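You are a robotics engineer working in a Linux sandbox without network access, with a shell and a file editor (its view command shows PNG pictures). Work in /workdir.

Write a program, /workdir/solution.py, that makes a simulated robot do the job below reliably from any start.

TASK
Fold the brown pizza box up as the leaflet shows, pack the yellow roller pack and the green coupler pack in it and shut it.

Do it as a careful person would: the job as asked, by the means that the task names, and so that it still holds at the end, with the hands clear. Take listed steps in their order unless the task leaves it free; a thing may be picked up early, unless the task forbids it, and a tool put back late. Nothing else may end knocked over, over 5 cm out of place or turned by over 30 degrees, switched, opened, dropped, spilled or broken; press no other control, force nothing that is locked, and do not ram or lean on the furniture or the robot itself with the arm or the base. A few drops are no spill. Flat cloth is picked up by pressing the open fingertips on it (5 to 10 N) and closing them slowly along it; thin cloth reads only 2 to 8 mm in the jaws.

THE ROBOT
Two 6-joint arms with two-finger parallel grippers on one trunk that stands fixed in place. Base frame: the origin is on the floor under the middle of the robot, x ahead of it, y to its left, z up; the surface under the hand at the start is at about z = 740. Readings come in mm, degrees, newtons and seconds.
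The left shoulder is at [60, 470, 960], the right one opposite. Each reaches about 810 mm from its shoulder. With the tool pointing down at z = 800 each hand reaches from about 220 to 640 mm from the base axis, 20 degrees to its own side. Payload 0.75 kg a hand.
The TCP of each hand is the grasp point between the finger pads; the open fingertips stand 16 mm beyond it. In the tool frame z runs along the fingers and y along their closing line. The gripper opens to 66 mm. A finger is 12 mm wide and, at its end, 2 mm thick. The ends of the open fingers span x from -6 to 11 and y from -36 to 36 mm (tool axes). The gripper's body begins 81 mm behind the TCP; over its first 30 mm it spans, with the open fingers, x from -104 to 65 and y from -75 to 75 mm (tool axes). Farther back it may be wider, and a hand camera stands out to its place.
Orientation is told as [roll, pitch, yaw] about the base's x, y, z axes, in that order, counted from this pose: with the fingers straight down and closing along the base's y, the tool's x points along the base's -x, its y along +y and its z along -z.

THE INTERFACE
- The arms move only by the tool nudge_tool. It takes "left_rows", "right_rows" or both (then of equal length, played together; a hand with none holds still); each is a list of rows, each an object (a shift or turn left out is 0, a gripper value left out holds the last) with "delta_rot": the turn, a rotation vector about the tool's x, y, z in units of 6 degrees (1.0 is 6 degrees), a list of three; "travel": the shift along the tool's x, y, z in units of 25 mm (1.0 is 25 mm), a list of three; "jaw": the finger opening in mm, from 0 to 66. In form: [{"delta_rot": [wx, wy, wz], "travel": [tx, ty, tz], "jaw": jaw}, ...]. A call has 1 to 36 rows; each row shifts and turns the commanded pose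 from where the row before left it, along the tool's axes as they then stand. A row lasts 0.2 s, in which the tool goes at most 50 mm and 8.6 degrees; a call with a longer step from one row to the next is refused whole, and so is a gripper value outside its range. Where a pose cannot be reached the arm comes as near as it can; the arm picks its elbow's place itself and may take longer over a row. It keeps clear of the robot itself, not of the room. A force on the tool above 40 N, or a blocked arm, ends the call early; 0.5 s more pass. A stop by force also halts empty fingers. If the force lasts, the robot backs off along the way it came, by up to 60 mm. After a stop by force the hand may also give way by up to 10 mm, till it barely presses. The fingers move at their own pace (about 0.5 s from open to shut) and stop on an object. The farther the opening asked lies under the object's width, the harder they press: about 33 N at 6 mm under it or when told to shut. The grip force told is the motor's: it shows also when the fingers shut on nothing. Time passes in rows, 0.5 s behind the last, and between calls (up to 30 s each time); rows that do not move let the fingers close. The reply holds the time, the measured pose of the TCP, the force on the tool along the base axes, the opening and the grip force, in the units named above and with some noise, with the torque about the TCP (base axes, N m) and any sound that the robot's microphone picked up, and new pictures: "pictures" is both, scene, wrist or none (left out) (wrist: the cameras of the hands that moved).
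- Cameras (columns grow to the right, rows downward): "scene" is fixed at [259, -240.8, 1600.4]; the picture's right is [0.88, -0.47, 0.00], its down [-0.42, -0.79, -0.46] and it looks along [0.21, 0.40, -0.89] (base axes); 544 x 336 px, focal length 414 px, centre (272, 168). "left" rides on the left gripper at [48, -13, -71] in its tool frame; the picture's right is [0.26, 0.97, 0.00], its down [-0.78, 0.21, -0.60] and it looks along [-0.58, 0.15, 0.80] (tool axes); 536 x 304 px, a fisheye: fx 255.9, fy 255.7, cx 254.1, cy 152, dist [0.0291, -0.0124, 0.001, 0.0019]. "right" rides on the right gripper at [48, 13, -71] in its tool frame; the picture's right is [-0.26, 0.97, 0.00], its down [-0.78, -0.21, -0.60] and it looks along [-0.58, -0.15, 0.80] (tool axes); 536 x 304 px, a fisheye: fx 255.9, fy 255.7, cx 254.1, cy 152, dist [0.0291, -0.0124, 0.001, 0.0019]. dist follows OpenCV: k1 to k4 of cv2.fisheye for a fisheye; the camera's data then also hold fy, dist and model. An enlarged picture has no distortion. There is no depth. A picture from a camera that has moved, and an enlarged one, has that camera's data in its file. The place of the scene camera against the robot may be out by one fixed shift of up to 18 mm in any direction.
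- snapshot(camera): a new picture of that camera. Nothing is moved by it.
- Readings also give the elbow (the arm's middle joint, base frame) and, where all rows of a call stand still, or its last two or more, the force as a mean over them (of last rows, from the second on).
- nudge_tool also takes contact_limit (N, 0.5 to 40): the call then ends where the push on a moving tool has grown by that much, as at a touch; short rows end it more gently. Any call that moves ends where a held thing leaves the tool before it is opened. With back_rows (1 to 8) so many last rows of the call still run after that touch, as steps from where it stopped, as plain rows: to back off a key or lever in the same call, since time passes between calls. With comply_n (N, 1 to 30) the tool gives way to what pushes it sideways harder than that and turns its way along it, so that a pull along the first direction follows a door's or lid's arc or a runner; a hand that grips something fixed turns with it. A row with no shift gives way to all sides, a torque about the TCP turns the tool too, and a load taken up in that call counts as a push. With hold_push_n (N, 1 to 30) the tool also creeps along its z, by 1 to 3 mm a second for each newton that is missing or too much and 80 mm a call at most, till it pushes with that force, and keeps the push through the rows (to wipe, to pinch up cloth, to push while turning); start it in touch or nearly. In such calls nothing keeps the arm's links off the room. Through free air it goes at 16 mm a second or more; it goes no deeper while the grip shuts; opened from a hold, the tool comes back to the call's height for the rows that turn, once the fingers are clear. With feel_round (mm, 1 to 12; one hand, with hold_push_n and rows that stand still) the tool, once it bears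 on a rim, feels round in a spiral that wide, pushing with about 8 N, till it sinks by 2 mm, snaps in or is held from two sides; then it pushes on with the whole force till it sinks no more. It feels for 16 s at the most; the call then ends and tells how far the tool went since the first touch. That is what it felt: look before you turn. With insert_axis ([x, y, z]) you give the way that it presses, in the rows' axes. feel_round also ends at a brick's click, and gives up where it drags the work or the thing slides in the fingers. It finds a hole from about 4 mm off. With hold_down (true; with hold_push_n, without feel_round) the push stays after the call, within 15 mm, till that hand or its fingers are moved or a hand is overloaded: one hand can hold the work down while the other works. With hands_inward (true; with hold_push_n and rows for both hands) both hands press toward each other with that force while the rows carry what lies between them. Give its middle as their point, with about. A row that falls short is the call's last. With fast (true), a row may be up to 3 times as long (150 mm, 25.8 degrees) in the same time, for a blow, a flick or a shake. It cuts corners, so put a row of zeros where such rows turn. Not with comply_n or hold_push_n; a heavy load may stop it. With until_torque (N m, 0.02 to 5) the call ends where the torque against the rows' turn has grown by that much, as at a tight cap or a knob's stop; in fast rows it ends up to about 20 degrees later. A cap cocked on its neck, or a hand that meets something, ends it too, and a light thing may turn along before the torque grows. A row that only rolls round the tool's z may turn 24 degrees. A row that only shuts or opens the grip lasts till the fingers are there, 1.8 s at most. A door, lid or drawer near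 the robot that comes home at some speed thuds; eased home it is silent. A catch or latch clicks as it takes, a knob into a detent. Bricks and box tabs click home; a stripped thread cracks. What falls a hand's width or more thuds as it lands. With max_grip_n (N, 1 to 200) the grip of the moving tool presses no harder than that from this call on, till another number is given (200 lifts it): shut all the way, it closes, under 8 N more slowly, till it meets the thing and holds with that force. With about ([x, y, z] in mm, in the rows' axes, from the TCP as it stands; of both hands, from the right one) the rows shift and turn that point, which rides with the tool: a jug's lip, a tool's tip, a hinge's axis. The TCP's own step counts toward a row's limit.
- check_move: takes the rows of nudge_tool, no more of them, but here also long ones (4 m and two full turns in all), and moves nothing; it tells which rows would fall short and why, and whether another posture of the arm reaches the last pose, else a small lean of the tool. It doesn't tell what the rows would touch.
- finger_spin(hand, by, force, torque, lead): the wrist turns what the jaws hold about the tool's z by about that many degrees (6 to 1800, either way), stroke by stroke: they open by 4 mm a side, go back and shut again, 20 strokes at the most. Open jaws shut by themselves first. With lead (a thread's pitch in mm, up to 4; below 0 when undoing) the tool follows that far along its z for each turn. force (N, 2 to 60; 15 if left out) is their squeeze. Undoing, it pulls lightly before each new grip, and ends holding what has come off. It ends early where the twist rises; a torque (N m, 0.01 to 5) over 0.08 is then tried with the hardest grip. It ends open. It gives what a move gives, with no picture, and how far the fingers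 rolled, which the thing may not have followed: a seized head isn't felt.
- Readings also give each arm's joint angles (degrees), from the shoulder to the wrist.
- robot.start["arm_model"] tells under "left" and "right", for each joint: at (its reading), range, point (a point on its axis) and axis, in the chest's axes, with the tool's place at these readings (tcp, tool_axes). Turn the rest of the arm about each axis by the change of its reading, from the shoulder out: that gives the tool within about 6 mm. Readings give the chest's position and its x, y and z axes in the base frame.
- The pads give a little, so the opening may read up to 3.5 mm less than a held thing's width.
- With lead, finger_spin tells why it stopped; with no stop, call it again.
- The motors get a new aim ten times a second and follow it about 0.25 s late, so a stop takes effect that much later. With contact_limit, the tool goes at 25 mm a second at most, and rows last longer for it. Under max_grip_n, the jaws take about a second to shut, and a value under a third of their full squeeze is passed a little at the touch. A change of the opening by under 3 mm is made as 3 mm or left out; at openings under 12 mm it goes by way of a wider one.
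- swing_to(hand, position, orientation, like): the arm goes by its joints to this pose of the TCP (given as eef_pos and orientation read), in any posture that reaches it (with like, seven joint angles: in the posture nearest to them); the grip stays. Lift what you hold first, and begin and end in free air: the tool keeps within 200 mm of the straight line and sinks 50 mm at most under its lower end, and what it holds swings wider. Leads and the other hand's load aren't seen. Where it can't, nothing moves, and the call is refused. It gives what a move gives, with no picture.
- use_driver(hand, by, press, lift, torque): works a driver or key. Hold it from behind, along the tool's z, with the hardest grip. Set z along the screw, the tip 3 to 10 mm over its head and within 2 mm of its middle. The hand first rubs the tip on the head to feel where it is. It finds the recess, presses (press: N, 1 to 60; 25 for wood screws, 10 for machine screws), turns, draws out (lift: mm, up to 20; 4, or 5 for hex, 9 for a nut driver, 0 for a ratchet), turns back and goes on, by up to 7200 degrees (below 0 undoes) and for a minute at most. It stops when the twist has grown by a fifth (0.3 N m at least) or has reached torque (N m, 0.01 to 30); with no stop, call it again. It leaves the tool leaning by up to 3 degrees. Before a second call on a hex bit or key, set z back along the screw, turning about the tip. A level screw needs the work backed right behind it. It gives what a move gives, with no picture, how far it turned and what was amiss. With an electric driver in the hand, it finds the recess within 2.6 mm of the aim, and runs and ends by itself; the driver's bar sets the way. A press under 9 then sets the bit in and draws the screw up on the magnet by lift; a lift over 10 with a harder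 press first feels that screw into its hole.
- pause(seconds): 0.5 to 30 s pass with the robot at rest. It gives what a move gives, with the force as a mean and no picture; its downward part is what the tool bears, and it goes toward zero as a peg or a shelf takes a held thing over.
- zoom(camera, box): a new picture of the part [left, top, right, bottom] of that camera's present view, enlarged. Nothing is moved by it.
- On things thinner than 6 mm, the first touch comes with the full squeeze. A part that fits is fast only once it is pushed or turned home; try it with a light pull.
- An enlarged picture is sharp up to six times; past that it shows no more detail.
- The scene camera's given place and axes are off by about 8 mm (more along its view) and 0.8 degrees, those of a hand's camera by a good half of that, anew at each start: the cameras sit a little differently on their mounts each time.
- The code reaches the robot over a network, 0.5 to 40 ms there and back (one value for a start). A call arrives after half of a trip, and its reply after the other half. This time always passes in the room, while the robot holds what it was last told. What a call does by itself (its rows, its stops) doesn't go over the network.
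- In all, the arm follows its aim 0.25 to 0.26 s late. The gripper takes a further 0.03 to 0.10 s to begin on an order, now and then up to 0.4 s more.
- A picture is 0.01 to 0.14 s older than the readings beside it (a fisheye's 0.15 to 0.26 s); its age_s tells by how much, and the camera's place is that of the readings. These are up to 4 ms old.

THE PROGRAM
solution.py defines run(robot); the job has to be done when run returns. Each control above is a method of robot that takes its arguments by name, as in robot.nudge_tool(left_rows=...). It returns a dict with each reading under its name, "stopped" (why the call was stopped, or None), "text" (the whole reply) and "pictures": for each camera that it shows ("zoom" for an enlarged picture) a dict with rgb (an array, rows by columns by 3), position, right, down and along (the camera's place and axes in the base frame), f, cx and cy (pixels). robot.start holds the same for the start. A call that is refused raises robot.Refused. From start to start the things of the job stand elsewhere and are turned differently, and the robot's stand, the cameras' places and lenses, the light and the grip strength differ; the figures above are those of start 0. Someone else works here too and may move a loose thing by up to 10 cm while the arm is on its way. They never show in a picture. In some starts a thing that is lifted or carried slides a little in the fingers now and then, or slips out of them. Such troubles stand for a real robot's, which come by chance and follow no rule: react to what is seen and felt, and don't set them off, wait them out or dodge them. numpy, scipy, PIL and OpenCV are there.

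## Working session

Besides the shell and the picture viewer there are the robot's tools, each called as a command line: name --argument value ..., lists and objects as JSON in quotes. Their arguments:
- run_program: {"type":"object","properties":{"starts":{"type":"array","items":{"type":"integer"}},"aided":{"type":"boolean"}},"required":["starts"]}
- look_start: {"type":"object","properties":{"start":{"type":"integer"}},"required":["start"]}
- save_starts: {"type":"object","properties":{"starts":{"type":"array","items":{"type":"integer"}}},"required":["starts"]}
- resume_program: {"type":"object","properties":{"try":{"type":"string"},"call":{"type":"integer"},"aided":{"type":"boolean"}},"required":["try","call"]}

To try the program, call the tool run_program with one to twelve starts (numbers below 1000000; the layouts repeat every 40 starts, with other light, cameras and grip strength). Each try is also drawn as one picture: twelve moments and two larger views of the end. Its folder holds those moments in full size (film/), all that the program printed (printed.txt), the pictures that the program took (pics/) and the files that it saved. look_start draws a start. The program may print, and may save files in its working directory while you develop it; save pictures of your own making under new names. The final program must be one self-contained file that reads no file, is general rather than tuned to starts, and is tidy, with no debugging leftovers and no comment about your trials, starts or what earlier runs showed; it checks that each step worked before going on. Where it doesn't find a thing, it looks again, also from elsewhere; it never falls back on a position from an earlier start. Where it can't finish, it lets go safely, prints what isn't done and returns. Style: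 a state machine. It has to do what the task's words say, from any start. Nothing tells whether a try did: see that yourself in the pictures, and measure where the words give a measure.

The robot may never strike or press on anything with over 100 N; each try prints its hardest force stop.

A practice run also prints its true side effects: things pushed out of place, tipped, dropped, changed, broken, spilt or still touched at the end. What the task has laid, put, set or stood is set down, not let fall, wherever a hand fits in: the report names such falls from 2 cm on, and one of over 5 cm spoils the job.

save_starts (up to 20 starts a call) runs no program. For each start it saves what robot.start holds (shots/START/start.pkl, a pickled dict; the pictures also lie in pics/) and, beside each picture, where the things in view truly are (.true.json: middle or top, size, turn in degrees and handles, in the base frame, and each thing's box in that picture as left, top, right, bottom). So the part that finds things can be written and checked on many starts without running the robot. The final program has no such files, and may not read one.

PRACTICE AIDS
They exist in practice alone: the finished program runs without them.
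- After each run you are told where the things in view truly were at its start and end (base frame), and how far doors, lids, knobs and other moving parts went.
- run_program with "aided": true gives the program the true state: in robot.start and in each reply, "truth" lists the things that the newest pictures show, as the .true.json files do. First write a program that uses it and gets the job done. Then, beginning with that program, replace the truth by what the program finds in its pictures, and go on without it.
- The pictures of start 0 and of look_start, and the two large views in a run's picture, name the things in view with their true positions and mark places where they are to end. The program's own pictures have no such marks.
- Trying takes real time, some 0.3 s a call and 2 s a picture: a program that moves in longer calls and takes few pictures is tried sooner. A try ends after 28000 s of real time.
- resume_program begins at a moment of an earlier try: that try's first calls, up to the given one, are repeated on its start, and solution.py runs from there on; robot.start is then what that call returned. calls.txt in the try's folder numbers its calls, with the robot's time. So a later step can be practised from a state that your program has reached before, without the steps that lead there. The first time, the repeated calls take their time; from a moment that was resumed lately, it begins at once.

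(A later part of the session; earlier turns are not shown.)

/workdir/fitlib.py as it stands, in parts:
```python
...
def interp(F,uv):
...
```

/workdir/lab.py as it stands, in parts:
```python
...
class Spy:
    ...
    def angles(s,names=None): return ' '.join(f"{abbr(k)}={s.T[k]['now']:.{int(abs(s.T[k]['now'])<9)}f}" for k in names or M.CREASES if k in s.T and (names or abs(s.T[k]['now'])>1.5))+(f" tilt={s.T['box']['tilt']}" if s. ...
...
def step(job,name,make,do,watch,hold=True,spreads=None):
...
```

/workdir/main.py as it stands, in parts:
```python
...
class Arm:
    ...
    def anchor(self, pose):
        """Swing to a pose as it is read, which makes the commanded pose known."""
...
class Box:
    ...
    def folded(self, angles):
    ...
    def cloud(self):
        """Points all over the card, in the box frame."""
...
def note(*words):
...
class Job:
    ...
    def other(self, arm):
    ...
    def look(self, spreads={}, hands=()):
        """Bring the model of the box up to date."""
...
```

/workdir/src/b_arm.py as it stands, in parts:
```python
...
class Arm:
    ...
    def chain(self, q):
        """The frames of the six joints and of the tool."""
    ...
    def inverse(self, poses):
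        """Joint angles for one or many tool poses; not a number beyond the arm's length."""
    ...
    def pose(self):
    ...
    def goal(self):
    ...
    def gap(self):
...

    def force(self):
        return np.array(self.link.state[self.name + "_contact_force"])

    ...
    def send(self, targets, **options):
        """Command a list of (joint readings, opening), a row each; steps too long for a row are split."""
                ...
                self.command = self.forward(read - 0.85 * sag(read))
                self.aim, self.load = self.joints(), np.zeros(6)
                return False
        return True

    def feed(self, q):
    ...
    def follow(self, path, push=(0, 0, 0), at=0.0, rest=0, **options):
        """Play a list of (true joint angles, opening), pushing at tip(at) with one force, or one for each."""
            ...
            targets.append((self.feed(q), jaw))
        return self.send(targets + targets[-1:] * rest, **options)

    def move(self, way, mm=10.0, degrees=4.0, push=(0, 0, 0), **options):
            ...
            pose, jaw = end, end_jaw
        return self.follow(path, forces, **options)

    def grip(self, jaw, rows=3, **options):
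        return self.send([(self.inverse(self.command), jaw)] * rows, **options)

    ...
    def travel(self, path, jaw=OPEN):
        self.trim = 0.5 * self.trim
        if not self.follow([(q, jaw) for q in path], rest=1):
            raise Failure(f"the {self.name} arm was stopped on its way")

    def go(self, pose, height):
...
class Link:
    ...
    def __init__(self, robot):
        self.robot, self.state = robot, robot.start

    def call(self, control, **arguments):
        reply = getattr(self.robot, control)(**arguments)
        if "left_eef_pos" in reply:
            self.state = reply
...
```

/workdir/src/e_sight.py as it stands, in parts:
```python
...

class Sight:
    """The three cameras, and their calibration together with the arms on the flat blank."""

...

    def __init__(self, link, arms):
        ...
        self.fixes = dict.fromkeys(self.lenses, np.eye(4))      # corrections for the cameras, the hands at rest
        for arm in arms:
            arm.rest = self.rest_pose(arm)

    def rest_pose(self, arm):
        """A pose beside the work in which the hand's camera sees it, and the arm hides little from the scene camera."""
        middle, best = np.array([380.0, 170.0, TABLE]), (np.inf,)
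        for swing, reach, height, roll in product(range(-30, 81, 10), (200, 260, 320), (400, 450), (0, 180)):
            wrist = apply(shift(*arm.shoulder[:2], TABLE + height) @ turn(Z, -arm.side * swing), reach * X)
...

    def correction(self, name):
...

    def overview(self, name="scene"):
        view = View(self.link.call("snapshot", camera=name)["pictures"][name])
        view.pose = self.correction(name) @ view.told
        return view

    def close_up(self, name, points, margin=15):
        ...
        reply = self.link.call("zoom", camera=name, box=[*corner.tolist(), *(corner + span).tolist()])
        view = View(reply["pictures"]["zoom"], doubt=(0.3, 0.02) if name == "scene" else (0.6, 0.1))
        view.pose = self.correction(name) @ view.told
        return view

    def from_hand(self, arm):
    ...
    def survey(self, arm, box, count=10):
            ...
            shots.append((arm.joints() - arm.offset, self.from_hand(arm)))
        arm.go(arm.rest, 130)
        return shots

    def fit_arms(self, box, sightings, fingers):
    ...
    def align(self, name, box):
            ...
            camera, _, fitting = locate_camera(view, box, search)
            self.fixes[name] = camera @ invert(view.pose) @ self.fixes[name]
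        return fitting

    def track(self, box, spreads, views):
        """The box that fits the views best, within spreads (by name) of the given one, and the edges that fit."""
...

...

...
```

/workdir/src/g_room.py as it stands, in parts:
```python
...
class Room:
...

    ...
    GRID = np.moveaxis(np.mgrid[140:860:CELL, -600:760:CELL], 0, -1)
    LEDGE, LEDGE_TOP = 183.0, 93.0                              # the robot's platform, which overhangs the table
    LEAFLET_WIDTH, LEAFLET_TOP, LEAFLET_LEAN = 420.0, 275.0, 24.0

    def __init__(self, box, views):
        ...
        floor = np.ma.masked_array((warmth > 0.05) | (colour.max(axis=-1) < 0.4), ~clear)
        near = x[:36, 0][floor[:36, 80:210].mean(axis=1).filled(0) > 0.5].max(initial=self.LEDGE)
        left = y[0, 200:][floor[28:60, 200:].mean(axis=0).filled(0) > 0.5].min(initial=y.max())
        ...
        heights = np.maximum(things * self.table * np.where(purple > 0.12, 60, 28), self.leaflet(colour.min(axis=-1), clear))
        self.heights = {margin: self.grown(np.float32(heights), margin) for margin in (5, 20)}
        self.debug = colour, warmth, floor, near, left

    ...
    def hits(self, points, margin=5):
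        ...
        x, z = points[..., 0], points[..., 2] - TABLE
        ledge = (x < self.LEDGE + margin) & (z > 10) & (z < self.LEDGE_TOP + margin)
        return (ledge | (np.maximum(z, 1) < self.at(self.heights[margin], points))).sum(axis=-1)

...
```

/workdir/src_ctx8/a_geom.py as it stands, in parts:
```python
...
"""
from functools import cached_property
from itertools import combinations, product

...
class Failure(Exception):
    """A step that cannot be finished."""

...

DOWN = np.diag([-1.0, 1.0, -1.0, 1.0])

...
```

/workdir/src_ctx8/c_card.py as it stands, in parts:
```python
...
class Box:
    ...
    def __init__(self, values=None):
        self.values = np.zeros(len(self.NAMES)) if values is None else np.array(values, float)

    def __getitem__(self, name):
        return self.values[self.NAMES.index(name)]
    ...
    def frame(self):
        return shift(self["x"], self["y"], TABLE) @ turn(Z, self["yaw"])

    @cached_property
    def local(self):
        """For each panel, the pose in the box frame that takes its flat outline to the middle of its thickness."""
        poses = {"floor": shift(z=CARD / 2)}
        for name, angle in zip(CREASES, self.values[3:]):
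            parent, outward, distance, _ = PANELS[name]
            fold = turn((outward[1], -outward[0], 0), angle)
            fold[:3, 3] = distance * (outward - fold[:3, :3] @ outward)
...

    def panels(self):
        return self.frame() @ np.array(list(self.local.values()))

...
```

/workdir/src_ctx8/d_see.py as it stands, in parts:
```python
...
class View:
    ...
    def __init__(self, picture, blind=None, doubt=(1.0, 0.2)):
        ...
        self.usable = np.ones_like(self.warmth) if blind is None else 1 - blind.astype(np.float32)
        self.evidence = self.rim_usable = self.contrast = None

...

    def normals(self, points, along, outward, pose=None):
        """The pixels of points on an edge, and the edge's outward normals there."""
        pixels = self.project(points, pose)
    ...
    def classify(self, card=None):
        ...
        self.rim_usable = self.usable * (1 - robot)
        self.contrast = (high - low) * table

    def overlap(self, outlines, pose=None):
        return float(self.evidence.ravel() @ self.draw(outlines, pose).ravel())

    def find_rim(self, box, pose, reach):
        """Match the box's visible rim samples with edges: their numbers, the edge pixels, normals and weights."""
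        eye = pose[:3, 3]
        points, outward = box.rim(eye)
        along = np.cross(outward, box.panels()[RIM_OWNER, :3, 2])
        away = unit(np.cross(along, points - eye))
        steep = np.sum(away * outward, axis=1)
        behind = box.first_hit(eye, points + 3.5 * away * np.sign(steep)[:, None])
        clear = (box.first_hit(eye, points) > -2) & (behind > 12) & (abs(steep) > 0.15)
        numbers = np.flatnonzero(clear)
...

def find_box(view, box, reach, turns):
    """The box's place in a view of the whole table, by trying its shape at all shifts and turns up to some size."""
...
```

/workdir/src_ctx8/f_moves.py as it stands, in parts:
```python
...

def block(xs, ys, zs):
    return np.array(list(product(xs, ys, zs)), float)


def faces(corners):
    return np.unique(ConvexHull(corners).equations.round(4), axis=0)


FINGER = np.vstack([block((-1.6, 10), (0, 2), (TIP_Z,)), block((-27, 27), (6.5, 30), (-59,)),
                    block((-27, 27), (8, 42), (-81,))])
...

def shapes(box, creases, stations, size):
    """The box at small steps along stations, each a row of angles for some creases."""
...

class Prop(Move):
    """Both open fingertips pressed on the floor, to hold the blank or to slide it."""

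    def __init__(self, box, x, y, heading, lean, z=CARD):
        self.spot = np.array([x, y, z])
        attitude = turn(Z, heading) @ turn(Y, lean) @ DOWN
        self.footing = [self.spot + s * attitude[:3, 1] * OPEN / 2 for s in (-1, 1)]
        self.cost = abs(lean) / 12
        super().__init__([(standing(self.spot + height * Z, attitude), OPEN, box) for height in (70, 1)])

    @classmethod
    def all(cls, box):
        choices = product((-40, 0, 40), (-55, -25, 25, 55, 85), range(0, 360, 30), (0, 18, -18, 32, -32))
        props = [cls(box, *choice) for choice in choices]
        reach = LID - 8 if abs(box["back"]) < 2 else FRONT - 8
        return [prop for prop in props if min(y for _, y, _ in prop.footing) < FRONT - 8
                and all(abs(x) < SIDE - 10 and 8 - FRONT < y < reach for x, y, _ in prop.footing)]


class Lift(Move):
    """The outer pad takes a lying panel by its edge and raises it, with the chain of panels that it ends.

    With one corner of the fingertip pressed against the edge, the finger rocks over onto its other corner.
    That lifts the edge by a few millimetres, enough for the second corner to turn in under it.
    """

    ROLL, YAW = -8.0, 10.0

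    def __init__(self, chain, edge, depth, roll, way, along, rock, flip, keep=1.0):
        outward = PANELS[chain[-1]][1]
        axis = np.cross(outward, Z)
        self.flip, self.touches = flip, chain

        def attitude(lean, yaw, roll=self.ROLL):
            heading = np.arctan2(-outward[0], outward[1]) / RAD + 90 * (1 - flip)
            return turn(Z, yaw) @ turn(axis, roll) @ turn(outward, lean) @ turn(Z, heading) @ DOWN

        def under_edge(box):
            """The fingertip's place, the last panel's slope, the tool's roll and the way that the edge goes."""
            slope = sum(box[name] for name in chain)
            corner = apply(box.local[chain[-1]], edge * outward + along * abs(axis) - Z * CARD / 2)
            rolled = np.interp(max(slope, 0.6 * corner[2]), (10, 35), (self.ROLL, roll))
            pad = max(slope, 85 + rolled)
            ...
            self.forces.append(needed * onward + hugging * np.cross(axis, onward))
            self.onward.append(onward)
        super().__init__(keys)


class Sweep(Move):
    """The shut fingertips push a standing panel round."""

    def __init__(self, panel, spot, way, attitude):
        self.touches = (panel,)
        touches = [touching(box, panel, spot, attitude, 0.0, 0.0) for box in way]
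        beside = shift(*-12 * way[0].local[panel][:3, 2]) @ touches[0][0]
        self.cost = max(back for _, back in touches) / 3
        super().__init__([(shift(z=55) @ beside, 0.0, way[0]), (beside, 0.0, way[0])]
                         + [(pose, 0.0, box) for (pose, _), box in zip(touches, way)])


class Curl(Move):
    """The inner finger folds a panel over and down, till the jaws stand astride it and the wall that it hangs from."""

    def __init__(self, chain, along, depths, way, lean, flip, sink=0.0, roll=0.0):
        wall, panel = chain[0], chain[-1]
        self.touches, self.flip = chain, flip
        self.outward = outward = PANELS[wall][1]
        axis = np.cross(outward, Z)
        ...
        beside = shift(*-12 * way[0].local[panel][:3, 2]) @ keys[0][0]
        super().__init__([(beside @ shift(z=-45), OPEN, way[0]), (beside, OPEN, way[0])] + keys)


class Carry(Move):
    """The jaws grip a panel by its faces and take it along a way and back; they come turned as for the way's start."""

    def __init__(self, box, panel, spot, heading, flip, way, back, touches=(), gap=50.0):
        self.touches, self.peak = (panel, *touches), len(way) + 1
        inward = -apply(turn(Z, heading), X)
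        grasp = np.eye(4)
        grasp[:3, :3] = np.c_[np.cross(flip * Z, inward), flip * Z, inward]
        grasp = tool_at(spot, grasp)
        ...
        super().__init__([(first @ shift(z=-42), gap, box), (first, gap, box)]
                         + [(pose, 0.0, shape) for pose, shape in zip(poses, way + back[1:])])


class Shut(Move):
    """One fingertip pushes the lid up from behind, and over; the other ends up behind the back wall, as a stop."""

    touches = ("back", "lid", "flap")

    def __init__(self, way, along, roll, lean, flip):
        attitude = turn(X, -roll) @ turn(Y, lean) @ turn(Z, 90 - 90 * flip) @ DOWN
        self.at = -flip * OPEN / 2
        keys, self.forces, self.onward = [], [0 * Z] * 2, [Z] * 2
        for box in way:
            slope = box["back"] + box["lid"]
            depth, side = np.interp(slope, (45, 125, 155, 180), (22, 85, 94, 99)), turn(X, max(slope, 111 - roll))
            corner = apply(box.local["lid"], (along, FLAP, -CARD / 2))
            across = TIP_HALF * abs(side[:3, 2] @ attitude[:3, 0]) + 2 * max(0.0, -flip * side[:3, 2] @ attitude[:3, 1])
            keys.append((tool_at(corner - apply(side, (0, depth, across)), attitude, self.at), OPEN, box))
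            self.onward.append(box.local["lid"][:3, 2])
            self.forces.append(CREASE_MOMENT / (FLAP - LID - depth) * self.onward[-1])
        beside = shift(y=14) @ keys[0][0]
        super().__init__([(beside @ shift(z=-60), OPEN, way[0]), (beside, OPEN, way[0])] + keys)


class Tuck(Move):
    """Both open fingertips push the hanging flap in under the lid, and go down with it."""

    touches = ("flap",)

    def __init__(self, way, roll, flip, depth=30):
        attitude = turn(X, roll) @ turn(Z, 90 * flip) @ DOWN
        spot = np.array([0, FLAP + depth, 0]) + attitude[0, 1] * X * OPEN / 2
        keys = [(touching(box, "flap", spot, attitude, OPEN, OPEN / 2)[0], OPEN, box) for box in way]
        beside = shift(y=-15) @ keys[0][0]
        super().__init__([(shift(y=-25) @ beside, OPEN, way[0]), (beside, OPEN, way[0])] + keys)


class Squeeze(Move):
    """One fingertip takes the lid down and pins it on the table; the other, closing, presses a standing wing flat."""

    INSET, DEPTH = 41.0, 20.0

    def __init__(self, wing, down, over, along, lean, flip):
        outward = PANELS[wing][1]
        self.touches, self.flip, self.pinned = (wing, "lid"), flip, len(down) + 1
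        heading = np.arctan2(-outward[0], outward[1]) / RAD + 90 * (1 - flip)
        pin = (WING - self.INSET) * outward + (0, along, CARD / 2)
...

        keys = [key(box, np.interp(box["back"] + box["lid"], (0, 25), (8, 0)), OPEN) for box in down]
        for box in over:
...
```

```bash
cd /workdir; cp -r src src_ctx9; python3 - <<'E'
import re
def edit(p,pairs):
    s=open(p).read()
    for a,b in pairs:
        assert s.count(a)==1,(p,a,s.count(a))
        s=s.replace(a,b)
    open(p,'w').write(s)
edit('src/a_geom.py',[("from functools import cached_property\nfrom itertools import combinations, product","from collections import Counter\nfrom functools import cached_property\nfrom itertools import product"),
('"""A step that cannot be finished."""','"""Something that ends an attempt at a step."""'),
("DOWN = np.diag","""def block(xs, ys, zs):
    return np.array(list(product(xs, ys, zs)), float)


def frame_at(x, y, yaw, z=TABLE):
    return shift(x, y, z) @ turn(Z, yaw)


DOWN = np.diag""")])
edit('src/b_arm.py',[
("""                self.aim, self.load = self.joints(), np.zeros(6)
                return False
        return True
""","""                self.aim, self.load = self.joints(), np.zeros(6)
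                raise Failure(f"the {self.name} hand was stopped: {reply['stopped']}")
"""),
("        return self.send(targets + targets[-1:] * rest, **options)","        self.send(targets + targets[-1:] * rest, **options)"),
("        return self.follow(path, forces, **options)","        self.follow(path, forces, **options)"),
("        return self.send([(self.inverse(self.command), jaw)] * rows, **options)","        self.send([(self.inverse(self.command), jaw)] * rows, **options)"),
("""        if not self.follow([(q, jaw) for q in path], rest=1):
            raise Failure(f"the {self.name} arm was stopped on its way")
""","""        self.follow([(q, jaw) for q in path], rest=1)
"""),
("""    def force(self):
""","""    def resting(self):
        return np.linalg.norm((self.goal() - self.rest)[:3, 3]) < 25

    def limbs(self):
        \"\"\"Points along the arm and the hand, each with how thick they are there.\"\"\"
        frames = self.chain(self.joints())
        joints, half = [frame[:3, 3] for frame in frames], self.gap() / 2
        hand = [((-85, 0, -115), (45, 0, -85), 32), ((0, -30, -105), (0, 30, -105), 40), ((0, 0, -110), (0, 0, -220), 45)]
        hand += [((4, s * (half + 2), 10), (0, s * (half + 20), -75), 20) for s in (-1, 1)]
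        parts = [(a, b, 48) for a, b in zip(joints[1:4], joints[2:5])]
        parts += [(*apply(frames[-1], ends), radius) for *ends, radius in hand]
        return np.vstack([np.c_[np.linspace(a, b, 10), np.full(10, radius)] for a, b, radius in parts])

    def force(self):
"""),
("""        self.robot, self.state = robot, robot.start

    def call(self, control, **arguments):
        reply = getattr(self.robot, control)(**arguments)
""","""        self.robot, self.state, self.clicks = robot, robot.start, 0

    def call(self, control, **arguments):
        try:
            reply = getattr(self.robot, control)(**arguments)
        except self.robot.Refused as refusal:
            raise Failure(f"{control} was refused: {refusal}") from refusal
        self.clicks += reply["text"].count("click")
"""),
])
edit('src/c_card.py',[
("""        return shift(self["x"], self["y"], TABLE) @ turn(Z, self["yaw"])
""","""        return frame_at(*self.place)

    def slope(self):
        \"\"\"How far the lid is turned from lying open.\"\"\"
        return self["back"] + self["lid"]

    def distance(self, other):
        \"\"\"How far the floor's corners are from those of another box, at the most.\"\"\"
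        corners = FINE_OUTLINES[0]
        return np.linalg.norm(apply(self.frame(), corners) - apply(other.frame(), corners), axis=1).max()
"""),
("""        self.values = np.zeros(len(self.NAMES)) if values is None else np.array(values, float)
""","""        self.values = np.zeros(len(self.NAMES)) if values is None else np.array(values, float)
        self.place = self.values[:3]
"""),
("""    def panels(self):
""","""    @cached_property
    def skeleton(self):
        \"\"\"Points along the panels' outlines, in the box frame.\"\"\"
        return np.vstack([apply(pose, outline) for pose, outline in zip(self.local.values(), FINE_OUTLINES)])

    def panels(self):
"""),
])
open('src/c_card.py','a').write('''

# ---------------------------------------------------------------- the packs

class Pack:
    """A pack's place (x, y, yaw and the height of its underside); its frame has x along its length."""

    SIZES = {"yellow roller pack": (70.0, 46.0, 17.0), "green coupler pack": (62.0, 50.0, 16.0)}
    BERTHS = {"yellow roller pack": (-33.0, 8.0), "green coupler pack": (31.0, 8.0)}      # in the box frame

    def __init__(self, name, place):
        self.name, self.place = name, np.array(place, float)
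        self.length, self.width, self.height = self.SIZES[name]

    def frame(self):
        return frame_at(*self.place)

    def corners(self):
        return apply(self.frame(), block((-0.5, 0.5), (-0.5, 0.5), (0, 1)) * self.SIZES[self.name])

    def outlines(self):
        return [self.corners()[face] for face in ([1, 3, 7, 5], [0, 1, 3, 2], [4, 5, 7, 6], [0, 1, 5, 4], [2, 3, 7, 6])]

    def lies_in(self, box):
        """Whether the pack is on the box's floor, clear of where the lid's wings and flap come down."""
        x, y, z = apply(invert(box.frame()), self.corners()).T
        return abs(x).max() < 78 and y.min() > -60 and y.max() < 80 and z.max() < 44
''')
edit('src/d_see.py',[
("""    def normals(self, points, along, outward, pose=None):
""","""    def rays(self, stride):
        \"\"\"The directions in which the middles of square patches of an undistorted picture look.\"\"\"
        v, u = (np.indices(np.array(self.warmth.shape) // stride) + 0.5) * stride
        lens = self.lens
        return unit(np.dstack([u - lens["cx"], v - lens["cy"], np.full(u.shape, lens["f"])]) @ self.pose[:3, :3].T)

    def normals(self, points, along, outward, pose=None):
"""),
("""        self.contrast = (high - low) * table
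""","""        self.contrast = (high - low) * table
        self.grey = np.median(self.rgb[lit & near & (rating < -0.5)], axis=0)

    def pick_out(self, name, grey):
        \"\"\"Rate each pixel from 1 (a pack's colour) to -1, given the table's colour; glare and deep shade rate 0.\"\"\"
        colour = cv2.GaussianBlur(self.rgb, (0, 0), 0.8) / grey
        red, green, blue = np.moveaxis(colour / (colour.max(axis=2, keepdims=True) + 0.02), 2, 0)
        if name.startswith("yellow"):
            rating = np.minimum((np.minimum(red, 1.15 * green) - blue - 0.6) / 0.08, (green - 0.55) / 0.08)
        else:
            rating = (green - np.maximum(red, blue) - 0.13) / 0.06
        plain = (self.rgb.min(axis=2) > 170) & (self.brightness > 235) | (colour.max(axis=2) < 0.3)
        self.evidence = np.float32(np.clip(rating, np.where(plain, 0, -1), 1) * self.usable)
"""),
("self.evidence = self.rim_usable = self.contrast = None","self.evidence = self.rim_usable = self.contrast = self.grey = None"),
])
s=open('src/d_see.py').read(); s=s[:s.index('def find_box')]+'''def find_shape(views, shapes, middle, height, reach, cell, size):
    """The best of some shapes, each a list of outlines around a middle, over all shifts up to some size.

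    Returns its number, its shift and a score, for which a view that shows the shape whole gives up to 1.
    """
    span = np.arange(-reach - size * cell / 2, reach + size * cell / 2 + 1, cell)
    plane = np.stack([*np.meshgrid(middle[0] + span, middle[1] + span), np.full((len(span),) * 2, height)], axis=-1)
    seen, best = [sample(view.evidence, view.project(plane)) for view in views], (-np.inf,)
    for number, outlines in enumerate(shapes):
        scores = 0
        for view, evidence in zip(views, seen):
            eye, shape = view.pose[:3, 3], np.zeros((size, size), np.uint8)
            for outline in outlines:
                shadow = eye + (outline - eye) * (height - eye[2]) / (outline[:, 2:] - eye[2])
                cv2.fillPoly(shape, [np.round((shadow[:, :2] - middle) / cell + size / 2).astype(np.int32)], 1)
            template = np.float32(3.0 * shape - 2.0 * cv2.dilate(shape, np.ones((9, 9), np.uint8)))
            template[template < 0] *= min(1.0, template.clip(0).sum() / max(1.0, -template.clip(None, 0).sum()) / 3)
            scores = scores + cv2.matchTemplate(evidence, template, cv2.TM_CCORR) / max(1.0, abs(template).sum())
        _, score, _, cells = cv2.minMaxLoc(scores)
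        best = max(best, (score, number, cells))
    return best[1], cell * np.array(best[2]) - reach, best[0]


def find_box(views, box, reach, turns):
    """The box's place in some views, from its shape, and the score for it."""
    for view in views:
        view.classify(view.draw(box.outlines()) if reach < 200 else None)
    yaws = box["yaw"] + np.arange(-turns, turns + 0.1, 2)
    shapes = [box.placed(*box.place[:2], yaw).outlines() for yaw in yaws]
    number, moved, score = find_shape(views, shapes, box.place[:2], TABLE + CARD, reach, 5.0, 170)
    return box.placed(*box.place[:2] + moved, yaws[number]), score


def find_pack(views, name, middle, reach):
    """A pack's place in some views that have it picked out, and the score for it."""
    packs = [Pack(name, (*middle, yaw, TABLE + 6)) for yaw in range(-90, 90, 10)]
    number, moved, score = find_shape(views, [pack.outlines() for pack in packs], middle, TABLE + 20, reach, 2.0, 70)
    return Pack(name, packs[number].place + (*moved, 0, 0)), score
'''
open('src/d_see.py','w').write(s)
edit('src/f_moves.py',[("""def block(xs, ys, zs):
    return np.array(list(product(xs, ys, zs)), float)


""","")])
E
grep -n "find_box\|hidden(" src/*.py
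```

```text
src/d_see.py:256:def find_box(views, box, reach, turns):
src/e_sight.py:5:def hidden(eye, points, links, radius=50.0):
src/e_sight.py:39:                share = hidden(self.lenses["scene"].told[:3, 3], self.WORK, zip(joints[1:], joints[2:])).mean()
src/i_job.py:130:        self.box, _ = find_box(self.sight.overview(), self.box, 150, 30)
```

```bash
cd /workdir; cat > ed.py <<'E'
def edit(p,pairs):
    p='/workdir/'+p; s=open(p).read()
    for a,b in pairs:
        assert s.count(a)==1,(p,a,s.count(a))
        s=s.replace(a,b)
    open(p,'w').write(s)
def cut(p,a,b,new):
    p='/workdir/'+p; s=open(p).read(); i=s.index(a); j=s.index(b,i) if b else len(s)
    open(p,'w').write(s[:i]+new+s[j:])
E
python3 - <<'E'
from ed import *
edit('src/d_see.py',[("            template[template < 0] *= min(1.0, template.clip(0).sum() / max(1.0, -template.clip(None, 0).sum()) / 3)\n","")])
cut('src/e_sight.py','def hidden(','class Sight','''LEDGE, LEDGE_TOP = 183.0, 93.0      # the front and the height of the robot's platform, which overhangs the table


def hidden(eye, rays, spheres):
    """Which rays from an eye meet one of some spheres, each a row of its middle and its radius."""
    middles = spheres[:, :3] - eye
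    return (rays @ middles.T > np.sqrt(np.maximum(1.0, np.sum(middles ** 2, axis=1) - spheres[:, 3] ** 2))).any(axis=-1)


''')
edit('src/e_sight.py',[
("""                share = hidden(self.lenses["scene"].told[:3, 3], self.WORK, zip(joints[1:], joints[2:])).mean()
""","""                links = np.vstack([np.linspace((*a, 50), (*b, 50), 12) for a, b in zip(joints[1:], joints[2:])])
                share = hidden(eye, unit(self.WORK - eye), links).mean()
"""),
("""        middle, best = np.array([380.0, 170.0, TABLE]), (np.inf,)
""","""        eye, middle, best = self.lenses["scene"].told[:3, 3], np.array([380.0, 170.0, TABLE]), (np.inf,)
"""),
("""        for arm in arms:
            arm.rest = self.rest_pose(arm)
""","""        self.greys = {}                                         # the table's colour in each camera
        for arm in arms:
            arm.rest = self.rest_pose(arm)
"""),
("""    def overview(self, name="scene"):
        view = View(self.link.call("snapshot", camera=name)["pictures"][name])
        view.pose = self.correction(name) @ view.told
        return view
""","""    def placed(self, view, name):
        \"\"\"An undistorted view with its true pose, and without the pixels that the robot may hide.\"\"\"
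        view.pose = self.correction(name) @ view.told
        eye, rays = view.pose[:3, 3], view.rays(4)
        covered = eye[0] + rays[..., 0] * (eye[2] - TABLE - LEDGE_TOP) / np.maximum(-rays[..., 2], 0.01) < LEDGE + 3
        for arm in self.arms:
            if arm.name == name:
                covered |= sample(np.float32(arm.blind), self.lenses[name].project(eye + 100 * rays, view.pose)) > 0
            else:
                covered |= hidden(eye, rays, arm.limbs())
        view.usable = cv2.resize(np.float32(~covered), view.warmth.shape[::-1], interpolation=cv2.INTER_NEAREST)
        return view

    def overview(self):
        return self.placed(View(self.link.call("snapshot", camera="scene")["pictures"]["scene"]), "scene")
"""),
("""        view = View(reply["pictures"]["zoom"], doubt=(0.3, 0.02) if name == "scene" else (0.6, 0.1))
        view.pose = self.correction(name) @ view.told
        return view
""","""        return self.placed(View(reply["pictures"]["zoom"], doubt=(0.3, 0.02) if name == "scene" else (0.6, 0.1)), name)
"""),
("""            self.fixes[name] = camera @ invert(view.pose) @ self.fixes[name]
""","""            self.fixes[name], self.greys[name] = camera @ invert(view.pose) @ self.fixes[name], view.grey
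"""),
("""        arm.go(arm.rest, 130)
""","""        arm.go(arm.rest, 130)
        arm.anchor(arm.rest)
"""),
])
cut('src/e_sight.py','    def track(',None,'''
def track(guesses, spreads, views):
    """The box that fits the views best, within spreads (by name) of one of some guesses, and the edges that fit."""
    spreads = np.array([spreads.get(name, 0.0) for name in Box.NAMES])

    def score(box, change):
        outlines = Box(box.values + change).outlines()
        return sum(view.overlap(outlines) for view in views) - 12 * np.sum((change / np.maximum(spreads, 1e-9)) ** 2)

    for view in views:
        view.classify(view.draw(guesses[0].outlines()))
    fits = [(box, descend(lambda change: score(box, change), spreads)) for box in guesses]
    box, change = max(fits, key=lambda fit: score(*fit))
    x, information, fitting = refine(box, spreads, views, np.r_[change, np.zeros(6 * len(views))], (7, 5, 3, 2))
    track.doubts = dict(zip(np.array(Box.NAMES)[spreads > 0], np.sqrt(np.diag(np.linalg.inv(information)))))
    return Box(box.values + x[:len(spreads)]), fitting


def fit_pack(pack, views):
    """The pack that covers its colour best in some views, near a given one, and the least share that it covers."""
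    def shapes(change):
        return Pack(pack.name, pack.place + change).outlines()

    fits = []
    for height in TABLE + np.array([0, 4, 9, 14, 20, 26]):
        rays = [pack.frame()[:3, 3] - view.pose[:3, 3] for view in views]
        start = (height - pack.place[3]) * np.insert(np.mean([ray / ray[2] for ray in rays], axis=0), 2, 0)
        change = start + descend(lambda v: sum(view.overlap(shapes(start + v)) for view in views), np.array([2.5, 2.5, 3, 0]))
        fits.append((sum(view.overlap(shapes(change)) for view in views), change.tolist()))
    change = np.array(max(fits)[1])
    share = min(view.overlap(shapes(change)) / max(1.0, np.sum(view.draw(shapes(change)) * view.usable)) for view in views)
    return Pack(pack.name, pack.place + change), share
''')
edit('src/g_room.py',[("""    LEDGE, LEDGE_TOP = 183.0, 93.0                              # the robot's platform, which overhangs the table
""",""),("initial=self.LEDGE)","initial=LEDGE)"),("(x < self.LEDGE + margin) & (z > 10) & (z < self.LEDGE_TOP + margin)","(x < LEDGE + margin) & (z > 10) & (z < LEDGE_TOP + margin)")])

# ---- moves
cut('src/f_moves.py','def shapes(','class Prop','''FRONT_CHAIN, BACK_CHAIN = ("front", "top", "inner"), ("back", "lid", "flap")


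def springs_to(angle):
    """Where a crease stays after it has been held at an angle for a while."""
    return max(0.0, 0.63 * angle - 5.5)


def shapes(box, creases, stations, size):
    """The box at small steps along stations, each a row of angles for some creases."""
    rows = [np.array(stations[0], float)]
    for station in stations[1:]:
        start = rows[-1]
        count = int(np.ceil(abs(station - start).sum() / size))
        rows += [start + (station - start) * (k + 1) / count for k in range(count)]
    return [box.folded(dict(zip(creases, row))) for row in rows]


def rising(box, creases, stations, size):
    """The box at small steps from its present shape along stations, with no crease opened on the way."""
    present = [box[name] for name in creases]
    return shapes(box, creases, [present] + [np.maximum(present, station) for station in stations], size)


class Move:
    """One way for a hand to do something: keys of (tool pose, opening, shape of the box), the first in free air."""

    touches = ()        # the panels that the fingers may touch
    creases = ()        # the creases that the move is to fold
    footing = ()        # points that have to be over the table
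    pushes = None       # a point and a direction, where the move pushes the blank along the table
    rocking = ()        # poses between the second key and the third
    later = ()          # moves that the same hand goes on with
    lowest = -99.0      # how low the hand has to keep clear of the room
    peak = -1           # the key at which the move turns back
    cost = 0.0

    def __init__(self, keys):
        self.keys = keys
        self.peak %= len(keys)

    @cached_property
    def checks(self):
        return self.keys[:2] + self.keys[self.peak:1:-max(1, self.peak // 6)][::-1]

    @cached_property
    def poses(self):
        poses = [pose for pose, _, _ in self.keys]
        return np.array(poses[:2] + list(self.rocking) + poses[2:6] + poses[6:-1:2] + poses[-1:])

    @cached_property
    def points(self):
        """Where the hand and the card that it moves get to."""
        start = self.keys[0][2].skeleton
        cards = [box.skeleton[np.linalg.norm(box.skeleton - start, axis=1) > 12] for _, _, box in self.checks]
        points = np.vstack([apply(pose, hand_points(gap)) for pose, gap, _ in self.checks] + cards)
        return points[points[:, 2] > self.lowest]

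    @cached_property
    def crowding(self):
        """A cost for coming near the table, or near card that is not to be touched."""
        least = min(apply(pose, BODY_POINTS)[:, 2].min() for pose, _, _ in self.checks) - 6
        for pose, gap, box in self.checks:
            raised = box.cloud[:, 2] > 6
            points = apply(invert(pose), box.cloud[raised])
            others = points[~np.isin(FACE_OWNER[raised], self.touches)]
            least = min(least, from_body(points).min(initial=99) - 2, from_fingers(others, gap).min(initial=99))
        return 2 * max(0.0, 13 - least) if least > 3 else np.inf

    def outcome(self, box):
        """The shape that a box is expected to keep after the move."""
        return box.folded({name: max(box[name], springs_to(self.keys[self.peak][2][name])) for name in self.creases})


''')
cut('src/f_moves.py','class Prop','class Lift','''class Prop(Move):
    """Both open fingertips pressed on the floor or on the finished front wall, to hold the blank or to slide it."""

    def __init__(self, box, spot, heading, lean):
        self.spot = np.array(spot, float)
        attitude = turn(Z, heading) @ turn(Y, lean) @ DOWN
        self.footing = [self.spot + s * attitude[:3, 1] * OPEN / 2 for s in (-1, 1)]
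        self.push, self.cost = 20.0, abs(lean) / 12
        super().__init__([(standing(self.spot + height * Z, attitude), OPEN, box) for height in (70, 1)])

    @classmethod
    def on_floor(cls, box):
        choices = product((-40, 0, 40), (-55, -25, 25, 55, 85), range(0, 360, 30), (0, 18, -18, 32, -32))
        props = [cls(box, (x, y, CARD), heading, lean) for x, y, heading, lean in choices]
        reach = LID - 8 if abs(box["back"]) < 2 else FRONT - 8
        return [prop for prop in props if min(y for _, y, _ in prop.footing) < FRONT - 8
                and all(abs(x) < SIDE - 10 and 8 - FRONT < y < reach for x, y, _ in prop.footing)]

    @classmethod
    def on_wall(cls, box, roll, flip):
        prop = cls(box, (0, -78, 56.5), 90 * flip, -flip * roll)
        prop.touches, prop.push, prop.cost = (*FRONT_CHAIN, "far front ear", "near front ear"), 13.0, 2.0
        return prop

    @classmethod
    def all(cls, box):
        return cls.on_floor(box) + [cls.on_wall(box, *choice) for choice in product((20, 30, 40, 50), (-1, 1))]


''')
cut('src/f_moves.py','class Sweep','class Curl','')
edit('src/f_moves.py',[
("        self.flip, self.touches = flip, chain\n","        self.flip, self.touches, self.creases = flip, chain, chain\n"),
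("""            self.onward.append(onward)
        super().__init__(keys)
""","""            self.onward.append(onward)
        super().__init__(keys)

    @classmethod
    def wall(cls, box, name, angle):
        way = rising(box, [name], [[angle]], 6)
        return [cls([name], SIDE + WALL, 12, -8, way, *choice) for choice in product((-55, -20, 20, 55), (-28, 28), (-1, 1))]

    @classmethod
    def front(cls, box):
        way = rising(box, FRONT_CHAIN, [(14, 12, 11), (30, 17, 13), (95, 17, 13)], 6)
        return [cls(FRONT_CHAIN, INNER_EDGE, 4, -25, way, *choice)
                for choice in product((-15, 15), (-28, 28), (-1, 1), (0, 0.4))]

    @classmethod
    def lid(cls, box):
        way = rising(box, BACK_CHAIN, [(8, 7, 1), (17, 14, 3), (90, 15, 3), (90, 35, 3)], 3)
        return [cls(BACK_CHAIN, FLAP + FLAP_LENGTH, 14, -20, way, *choice)
                for choice in product((-35, 0, 35), (-28, 28), (-1, 1), (0, 0.6))]
"""),
("        self.touches, self.flip = chain, flip\n","        self.touches, self.creases, self.flip = chain, chain, flip\n"),
("""        super().__init__([(beside @ shift(z=-45), OPEN, way[0]), (beside, OPEN, way[0])] + keys)
""","""        super().__init__([(beside @ shift(z=-45), OPEN, way[0]), (beside, OPEN, way[0])] + keys)

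    @classmethod
    def all(cls, box):
        way = rising(box, FRONT_CHAIN, [(90, 20, 5), (90, 95, 12), (90, 97, 55)], 10)
        return [cls(FRONT_CHAIN, 0, (40, 44), way, lean, flip, 7, 6) for lean, flip in product((0, -15, 15), (-1, 1))]

    def outcome(self, box):
        return box.folded({"front": 90, "top": 83, "inner": 98,
                           **{name: 90 for name in CREASES if name.endswith(("front ear", "wall"))}})
"""),
("        self.touches, self.peak = (panel, *touches), len(way) + 1\n","        self.touches, self.creases, self.peak = (panel, *touches), (panel,), len(way) + 1\n"),
("""                         + [(pose, 0.0, shape) for pose, shape in zip(poses, way + back[1:])])
""","""                         + [(pose, 0.0, shape) for pose, shape in zip(poses, way + back[1:])])

    @classmethod
    def wall(cls, box, side):
        \"\"\"Grips on a standing side wall, to take the whole box along.\"\"\"
        s = dict(SIDES)[side]
        return [cls(box, side + " wall", np.array([s * (SIDE + 29), along, 0]), 90 - 90 * s + lean, flip, [box], [box], gap=40.0)
                for along, lean, flip in product((-30, 0, 30), (0, -18, 18, -34, 34), (-1, 1))]

    @classmethod
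    def ear(cls, box, name, angle):
        side, end, _ = name.split()
        s, e, wall = dict(SIDES)[side], -1 if end == "front" else 1, side + " wall"
        start = box[name] + np.clip(-box[name], 0, 22)
        way = shapes(box, [wall, name], [(box[wall], start), (88, max(start, 40)), (88, angle)], 12)
        back = shapes(box, [wall, name], [(88, angle), (95, 105), (95, 95)], 12)
        spot = np.array([s * (SIDE + 33), e * (EAR + 37), 0])
        return [cls(box, name, spot, 90 - 90 * s + lean, flip, way, back, (wall,), 54.0)
                for lean, flip in product((0, -15, 15, -30, 30), (-1, 1))]

    @classmethod
    def wing(cls, box, name, angle):
        s, moves = dict(SIDES)[name.split()[0]], []
        for more in (0, -15, 15):
            bent = (box["back"] + more, angle)
            way = shapes(box, ["back", name], [(box["back"], max(35, box[name])), bent], 12)
            back = shapes(box, ["back", name], [bent, (box["back"], springs_to(angle) + 3)], 12)
            moves += [cls(box, name, np.array([s * (WING + 30), 250, 0]), 90 - s * slant, flip, way, back, ("lid",), 60.0)
                      for slant, flip in product((20, 30, 40, 50, 60), (-1, 1))]
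        return moves

    @classmethod
    def flap(cls, box, angle):
        moves = []
        for raised in (20, 35, 50):
            way = shapes(box, ["back", "flap"], [(box["back"], box["flap"]), (raised, angle)], 12)
            back = shapes(box, ["back", "flap"], [(raised, angle), (box["back"], springs_to(angle) + 7)], 12)
            moves += [cls(box, "flap", np.array([x, FLAP + 27, 0]), heading, flip, way, back, gap=44.0)
                      for x, heading, flip in product((-30, 0, 30), (50, 70, 90, 110, 130), (-1, 1))]
        return moves
"""),
("""    touches = ("back", "lid", "flap")

    def __init__(self, way, along, roll, lean, flip):
        attitude = turn(X, -roll) @ turn(Y, lean) @ turn(Z, 90 - 90 * flip) @ DOWN
        self.at = -flip * OPEN / 2
""","""    touches = creases = BACK_CHAIN
    ROLL = 32.0

    def __init__(self, way, flip):
        attitude = turn(X, -self.ROLL) @ turn(Z, 90 - 90 * flip) @ DOWN
        self.flip, self.at = flip, -flip * OPEN / 2
"""),
("max(slope, 111 - roll)","max(slope, 111 - self.ROLL)"),("            slope = box[\"back\"] + box[\"lid\"]\n","            slope = box.slope()\n"),
("(along, FLAP, -CARD / 2)","(0, FLAP, -CARD / 2)"),
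("""        super().__init__([(beside @ shift(z=-60), OPEN, way[0]), (beside, OPEN, way[0])] + keys)
""","""        super().__init__([(beside @ shift(z=-60), OPEN, way[0]), (beside, OPEN, way[0])] + keys)

    def leg(self, start, end):
        \"\"\"A later part of the push, from one angle of the lid to another.\"\"\"
        return Shut(shapes(self.keys[-1][2], ["lid"], [[start], [end]], 4), self.flip)

    @classmethod
    def all(cls, box):
        moves = [cls(rising(box, ["back", "lid"], [(55, 18), (90, 22), (90, 48)], 5), flip) for flip in (-1, 1)]
        for move in moves:
            move.later = [move.leg(48, 89)]
        return moves

    def outcome(self, box):
        return box.folded({"back": 89, "lid": 92, "flap": 87})
"""),
("""        super().__init__([(shift(y=-25) @ beside, OPEN, way[0]), (beside, OPEN, way[0])] + keys)
""","""        super().__init__([(shift(y=-25) @ beside, OPEN, way[0]), (beside, OPEN, way[0])] + keys)

    @classmethod
    def holds(cls, box):
        \"\"\"Props on the front wall, each with the tuck that goes on from it.\"\"\"
        over = box.folded({"back": 90, "near wing": 90, "far wing": 90})
        way, props = shapes(over, ["lid", "flap"], [(67, box["flap"] - 3), (67, 110), (71, 108), (75, 105)], 7), []
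        for choice in product((35, 45), (-1, 1)):
            props.append(Prop.on_wall(box, *choice))
            props[-1].later = [cls(way, *choice)]
        return props
"""),
("""        self.touches, self.flip, self.pinned = (wing, "lid"), flip, len(down) + 1
""","""        self.touches, self.creases, self.flip, self.pinned = (wing, "lid"), (wing,), flip, len(down) + 1
"""),
("""np.interp(box["back"] + box["lid"], (0, 25), (8, 0))""","np.interp(box.slope(), (0, 25), (8, 0))"),
])
open('/workdir/src/f_moves.py','a').write('''
    @classmethod
    def all(cls, box, name, angle):
        down = shapes(box, ["back", "lid"], [(box["back"], box["lid"]), (0, max(0, box["lid"] - 10)), (0, 0)], 5)
        over = shapes(down[-1], [name], [[70], [angle]], 7)
        return [cls(name, down, over, *choice) for choice in product((215, 240), (0, -15, 15), (-1, 1))]

    def outcome(self, box):
        return super().outcome(box).folded({"back": 0, "lid": 6})


class Fetch(Move):
    """The jaws come down on the long sides of a pack, given in the box frame, or set it down there."""

    lowest = 32.0

    def __init__(self, box, frame, gap, lean, flip):
        self.choice = lean, flip
        self.grasp = standing(3 * Z, turn(Y, lean) @ turn(Z, 90 - 90 * flip) @ DOWN)
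        self.cost = abs(lean) / 6
        super().__init__([(shift(z=height) @ frame @ self.grasp, gap, box) for height in (80, 0, 35)])

    @classmethod
    def picks(cls, box, pack):
        frame = invert(box.frame()) @ pack.frame()
        gap = pack.width + 9 if abs(frame[:2, 3]).max() < SIDE else OPEN
        return [cls(box, frame, gap, *choice) for choice in product((0, -12, 12, -24, 24, -34, 34), (-1, 1))]

    @classmethod
    def puts(cls, box, pack, pick):
        return [cls(box, frame_at(*Pack.BERTHS[pack.name], yaw, CARD), pack.width + 8, *pick.choice) for yaw in (-90, 90)]
''')
E
cat > src/h_plan.py <<'E'


# ---------------------------------------------------------------- planning

def frames_of(places):
    return np.array([frame_at(*place) for place in places])


class Planner:
    """Chooses where the box is to lie for a step, which hand works and how, and how the other hand holds the box."""

    PLACES = block(np.arange(270, 501, 12), np.arange(0, 271, 18), np.arange(-36, 37, 9))

    def __init__(self, arms, room):
        self.arms, self.room = arms, room

    def other(self, arm):
        return self.arms[arm is self.arms[0]]

    def rate_move(self, arm, move, frames):
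        """The cost of a move for an arm, with the box in each of some frames."""
        costs = arm.strain(frames[:, None] @ move.poses) + move.cost
        able = np.flatnonzero(np.isfinite(costs))
        if len(able):
            costs += move.crowding
        if len(able) and np.isfinite(move.crowding):
            costs[able] += self.room.crowding(carried(frames[able], move.points[move.points[:, 2] < 280]))
            if len(move.footing):
                costs[~self.room.at(self.room.table, carried(frames, move.footing)).all(axis=1)] = np.inf
        return np.max([costs] + [self.rate_move(arm, later, frames) for later in move.later], axis=0)

    def rate(self, arm, moves, frames):
        return np.array([self.rate_move(arm, move, frames) for move in moves]).reshape(len(moves), len(frames)).T

    @staticmethod
    def pairing(work, hold, side):
        """The cost of a move and a hold together; side is 1 if the left hand works."""
        pose, gap, _ = hold.keys[-1]
        wrists = work.poses[:, :3, 3] - HAND * work.poses[:, :3, 2]
        crossing = (side * (wrists - apply(pose, -HAND * Z))[:, 1]).min()
        if crossing < 20:
            return np.inf
        points = apply(invert(pose), np.vstack([work.points] + [
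            shape.cloud[np.isin(FACE_OWNER, work.touches)][::3] for _, _, shape in work.checks[2:]]))
        apart = min(from_body(points).min(), from_fingers(points, gap).min())
        lever = abs(np.cross(work.pushes[0] - hold.spot, work.pushes[1])[2]) if work.pushes else 0.0
        return max(0, 35 - apart) + max(0, 120 - crossing) / 8 + lever / 8 if apart > 12 else np.inf

    def places(self, box):
        """Where the box may be taken in a straight line, cheapest first, and the cost of taking it there."""
        def hits(places, margin):
            return self.room.hits(carried(frames_of(places), box.skeleton[::2]), margin)

        places = self.PLACES[hits(self.PLACES, 5) == 0]
        places = places[self.room.at(self.room.table, carried(frames_of(places), FINE_OUTLINES[0][::3])).all(axis=1)]
        for share in (0.25, 0.5, 0.75):
            places = places[hits(box.place + share * (places - box.place), 0) <= hits([box.place], 0)]
        costs = (10 + np.linalg.norm((places - box.place) * (1, 1, 3), axis=1) / 20 + abs(places[:, 2]) / 12
                 + 6 * (hits(places, 20) > 0))
        order = np.argsort(costs)
        return np.vstack([box.place, places[order]]), np.r_[abs(box["yaw"]) / 12, costs[order]]

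    def plan(self, box, works, holds, patience=0.0, arms=None):
        """The best place (None for the present one), arm, move and hold; patience favours the present place."""
        places, detours = self.places(box)
        detours[1:] += patience
        best, pairs = (np.inf,), {}
        for chunk in np.split(np.arange(len(places)), np.arange(1, len(places), 200)):
            for arm in arms or self.arms:
                if len(chunk) and detours[chunk[0]] < best[0]:
                    best = self.improve(best, arm, works, holds, places[chunk], detours[chunk], pairs)
        note("plan", box, best)
        if not np.isfinite(best[0]):
            raise Failure("the hands cannot reach it")
        return (None if np.allclose(best[1], box.place) else best[1], *best[2:])

    def improve(self, best, arm, works, holds, places, detours, pairs):
        """The better of a plan and the best one for an arm at some places."""
        frames = frames_of(places)
        work_costs = self.rate(arm, works, frames) + detours[:, None]
        hopeful = work_costs.min(axis=1) < best[0]
        if not hopeful.any():
            return best
        hold_costs = self.rate(self.other(arm), holds, frames[hopeful]) if holds else np.zeros((hopeful.sum(), 1))
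        totals = work_costs[hopeful, :, None] + hold_costs[:, None, :]
        bounds = totals.min(axis=0)
        for w, h in zip(*np.unravel_index(np.argsort(bounds, axis=None), bounds.shape)):
            if bounds[w, h] >= best[0]:
                break
            if (arm, w, h) not in pairs:
                pairs[arm, w, h] = self.pairing(works[w], holds[h], -arm.side) if holds else 0.0
            if bounds[w, h] + pairs[arm, w, h] < best[0]:
                place = places[hopeful][totals[:, w, h].argmin()]
                best = (bounds[w, h] + pairs[arm, w, h], place, arm, works[w], holds[h] if holds else None)
        return best

    def shifting(self, box, place):
        """How to take the box to a place, or part of the way: the arm, its grip or prop, and the places on the way."""
        moves = [move for side, _ in SIDES if box[side + " wall"] > 65 for move in Carry.wall(box, side)]
        for candidates, share in product((moves, Prop.on_floor(box)), (1, 0.7, 0.45)):
            places = box.place + np.outer(np.linspace(0, share, 4), place - box.place)
            frames = frames_of(places)
            costs = np.array([self.rate(arm, candidates, frames).max(axis=0) for arm in self.arms])
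            if candidates is not moves:
                heading = frames[0, :3, :3].T @ unit((frames[-1] - frames[0])[:3, 3])
                costs += [np.linalg.norm(prop.spot) / 30 + 6 * abs(heading @ prop.poses[1, :3, 1]) for prop in candidates]
            if np.isfinite(costs).any():
                a, k = np.unravel_index(costs.argmin(), costs.shape)
                return self.arms[a], candidates[k], places
        raise Failure("the box cannot be taken to where the hands reach it")

    def clearance(self, arm, box, path, gap):
        """How near a hand comes to the box, the other arm and the room along a path of joint angles."""
        other, limbs = self.other(arm), self.other(arm).limbs()[:30]
        things = np.vstack([apply(box.frame(), box.cloud[box.cloud[:, 2] > 6]), apply(other.goal(), hand_points(other.jaw))])
        least = np.inf
        for pose in map(arm.forward, path):
            points, hand = apply(invert(pose), things), apply(pose, hand_points(gap))
            least = min(least, from_body(points).min(), from_fingers(points, gap).min(),
                        from_body(apply(invert(pose), limbs[:, :3])).min() - 35)
            if self.room.hits(hand[hand[:, 2] > TABLE + 32]) or hand[:, 2].min() < TABLE + 5:
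                least = min(least, 0.0)
        return least

    def route(self, arm, box, pose, gap):
        """The lowest way for a hand to a pose that keeps clear of everything."""
        end, rest = arm.inverse(pose), arm.inverse(arm.rest)
        if not np.isfinite(end).all():
            raise Failure(f"the {arm.name} hand cannot reach far enough")
        widest, tried = max(gap, arm.jaw), []
        wanted = min(25.0, self.clearance(arm, box, [arm.aim, end], widest) - 2)
        for stops, height in product(([end], [rest, end]), (100, 160, 230, 300)):
            path = [q for a, b in zip([arm.aim, *stops], stops) for q in arm.route(a, b, height)]
            if np.isfinite(path).all():
                tried.append((self.clearance(arm, box, path, widest), path))
                if tried[-1][0] >= wanted:
                    break
        if not tried:
            raise Failure(f"the {arm.name} hand finds no way")
        note("route", arm, wanted, tried)
        return max(tried, key=lambda item: item[0])[1]
E
sed -i 's/for margin in (5, 20)}/for margin in (0, 5, 20)}/' src/g_room.py
```

```text
(no output)
```

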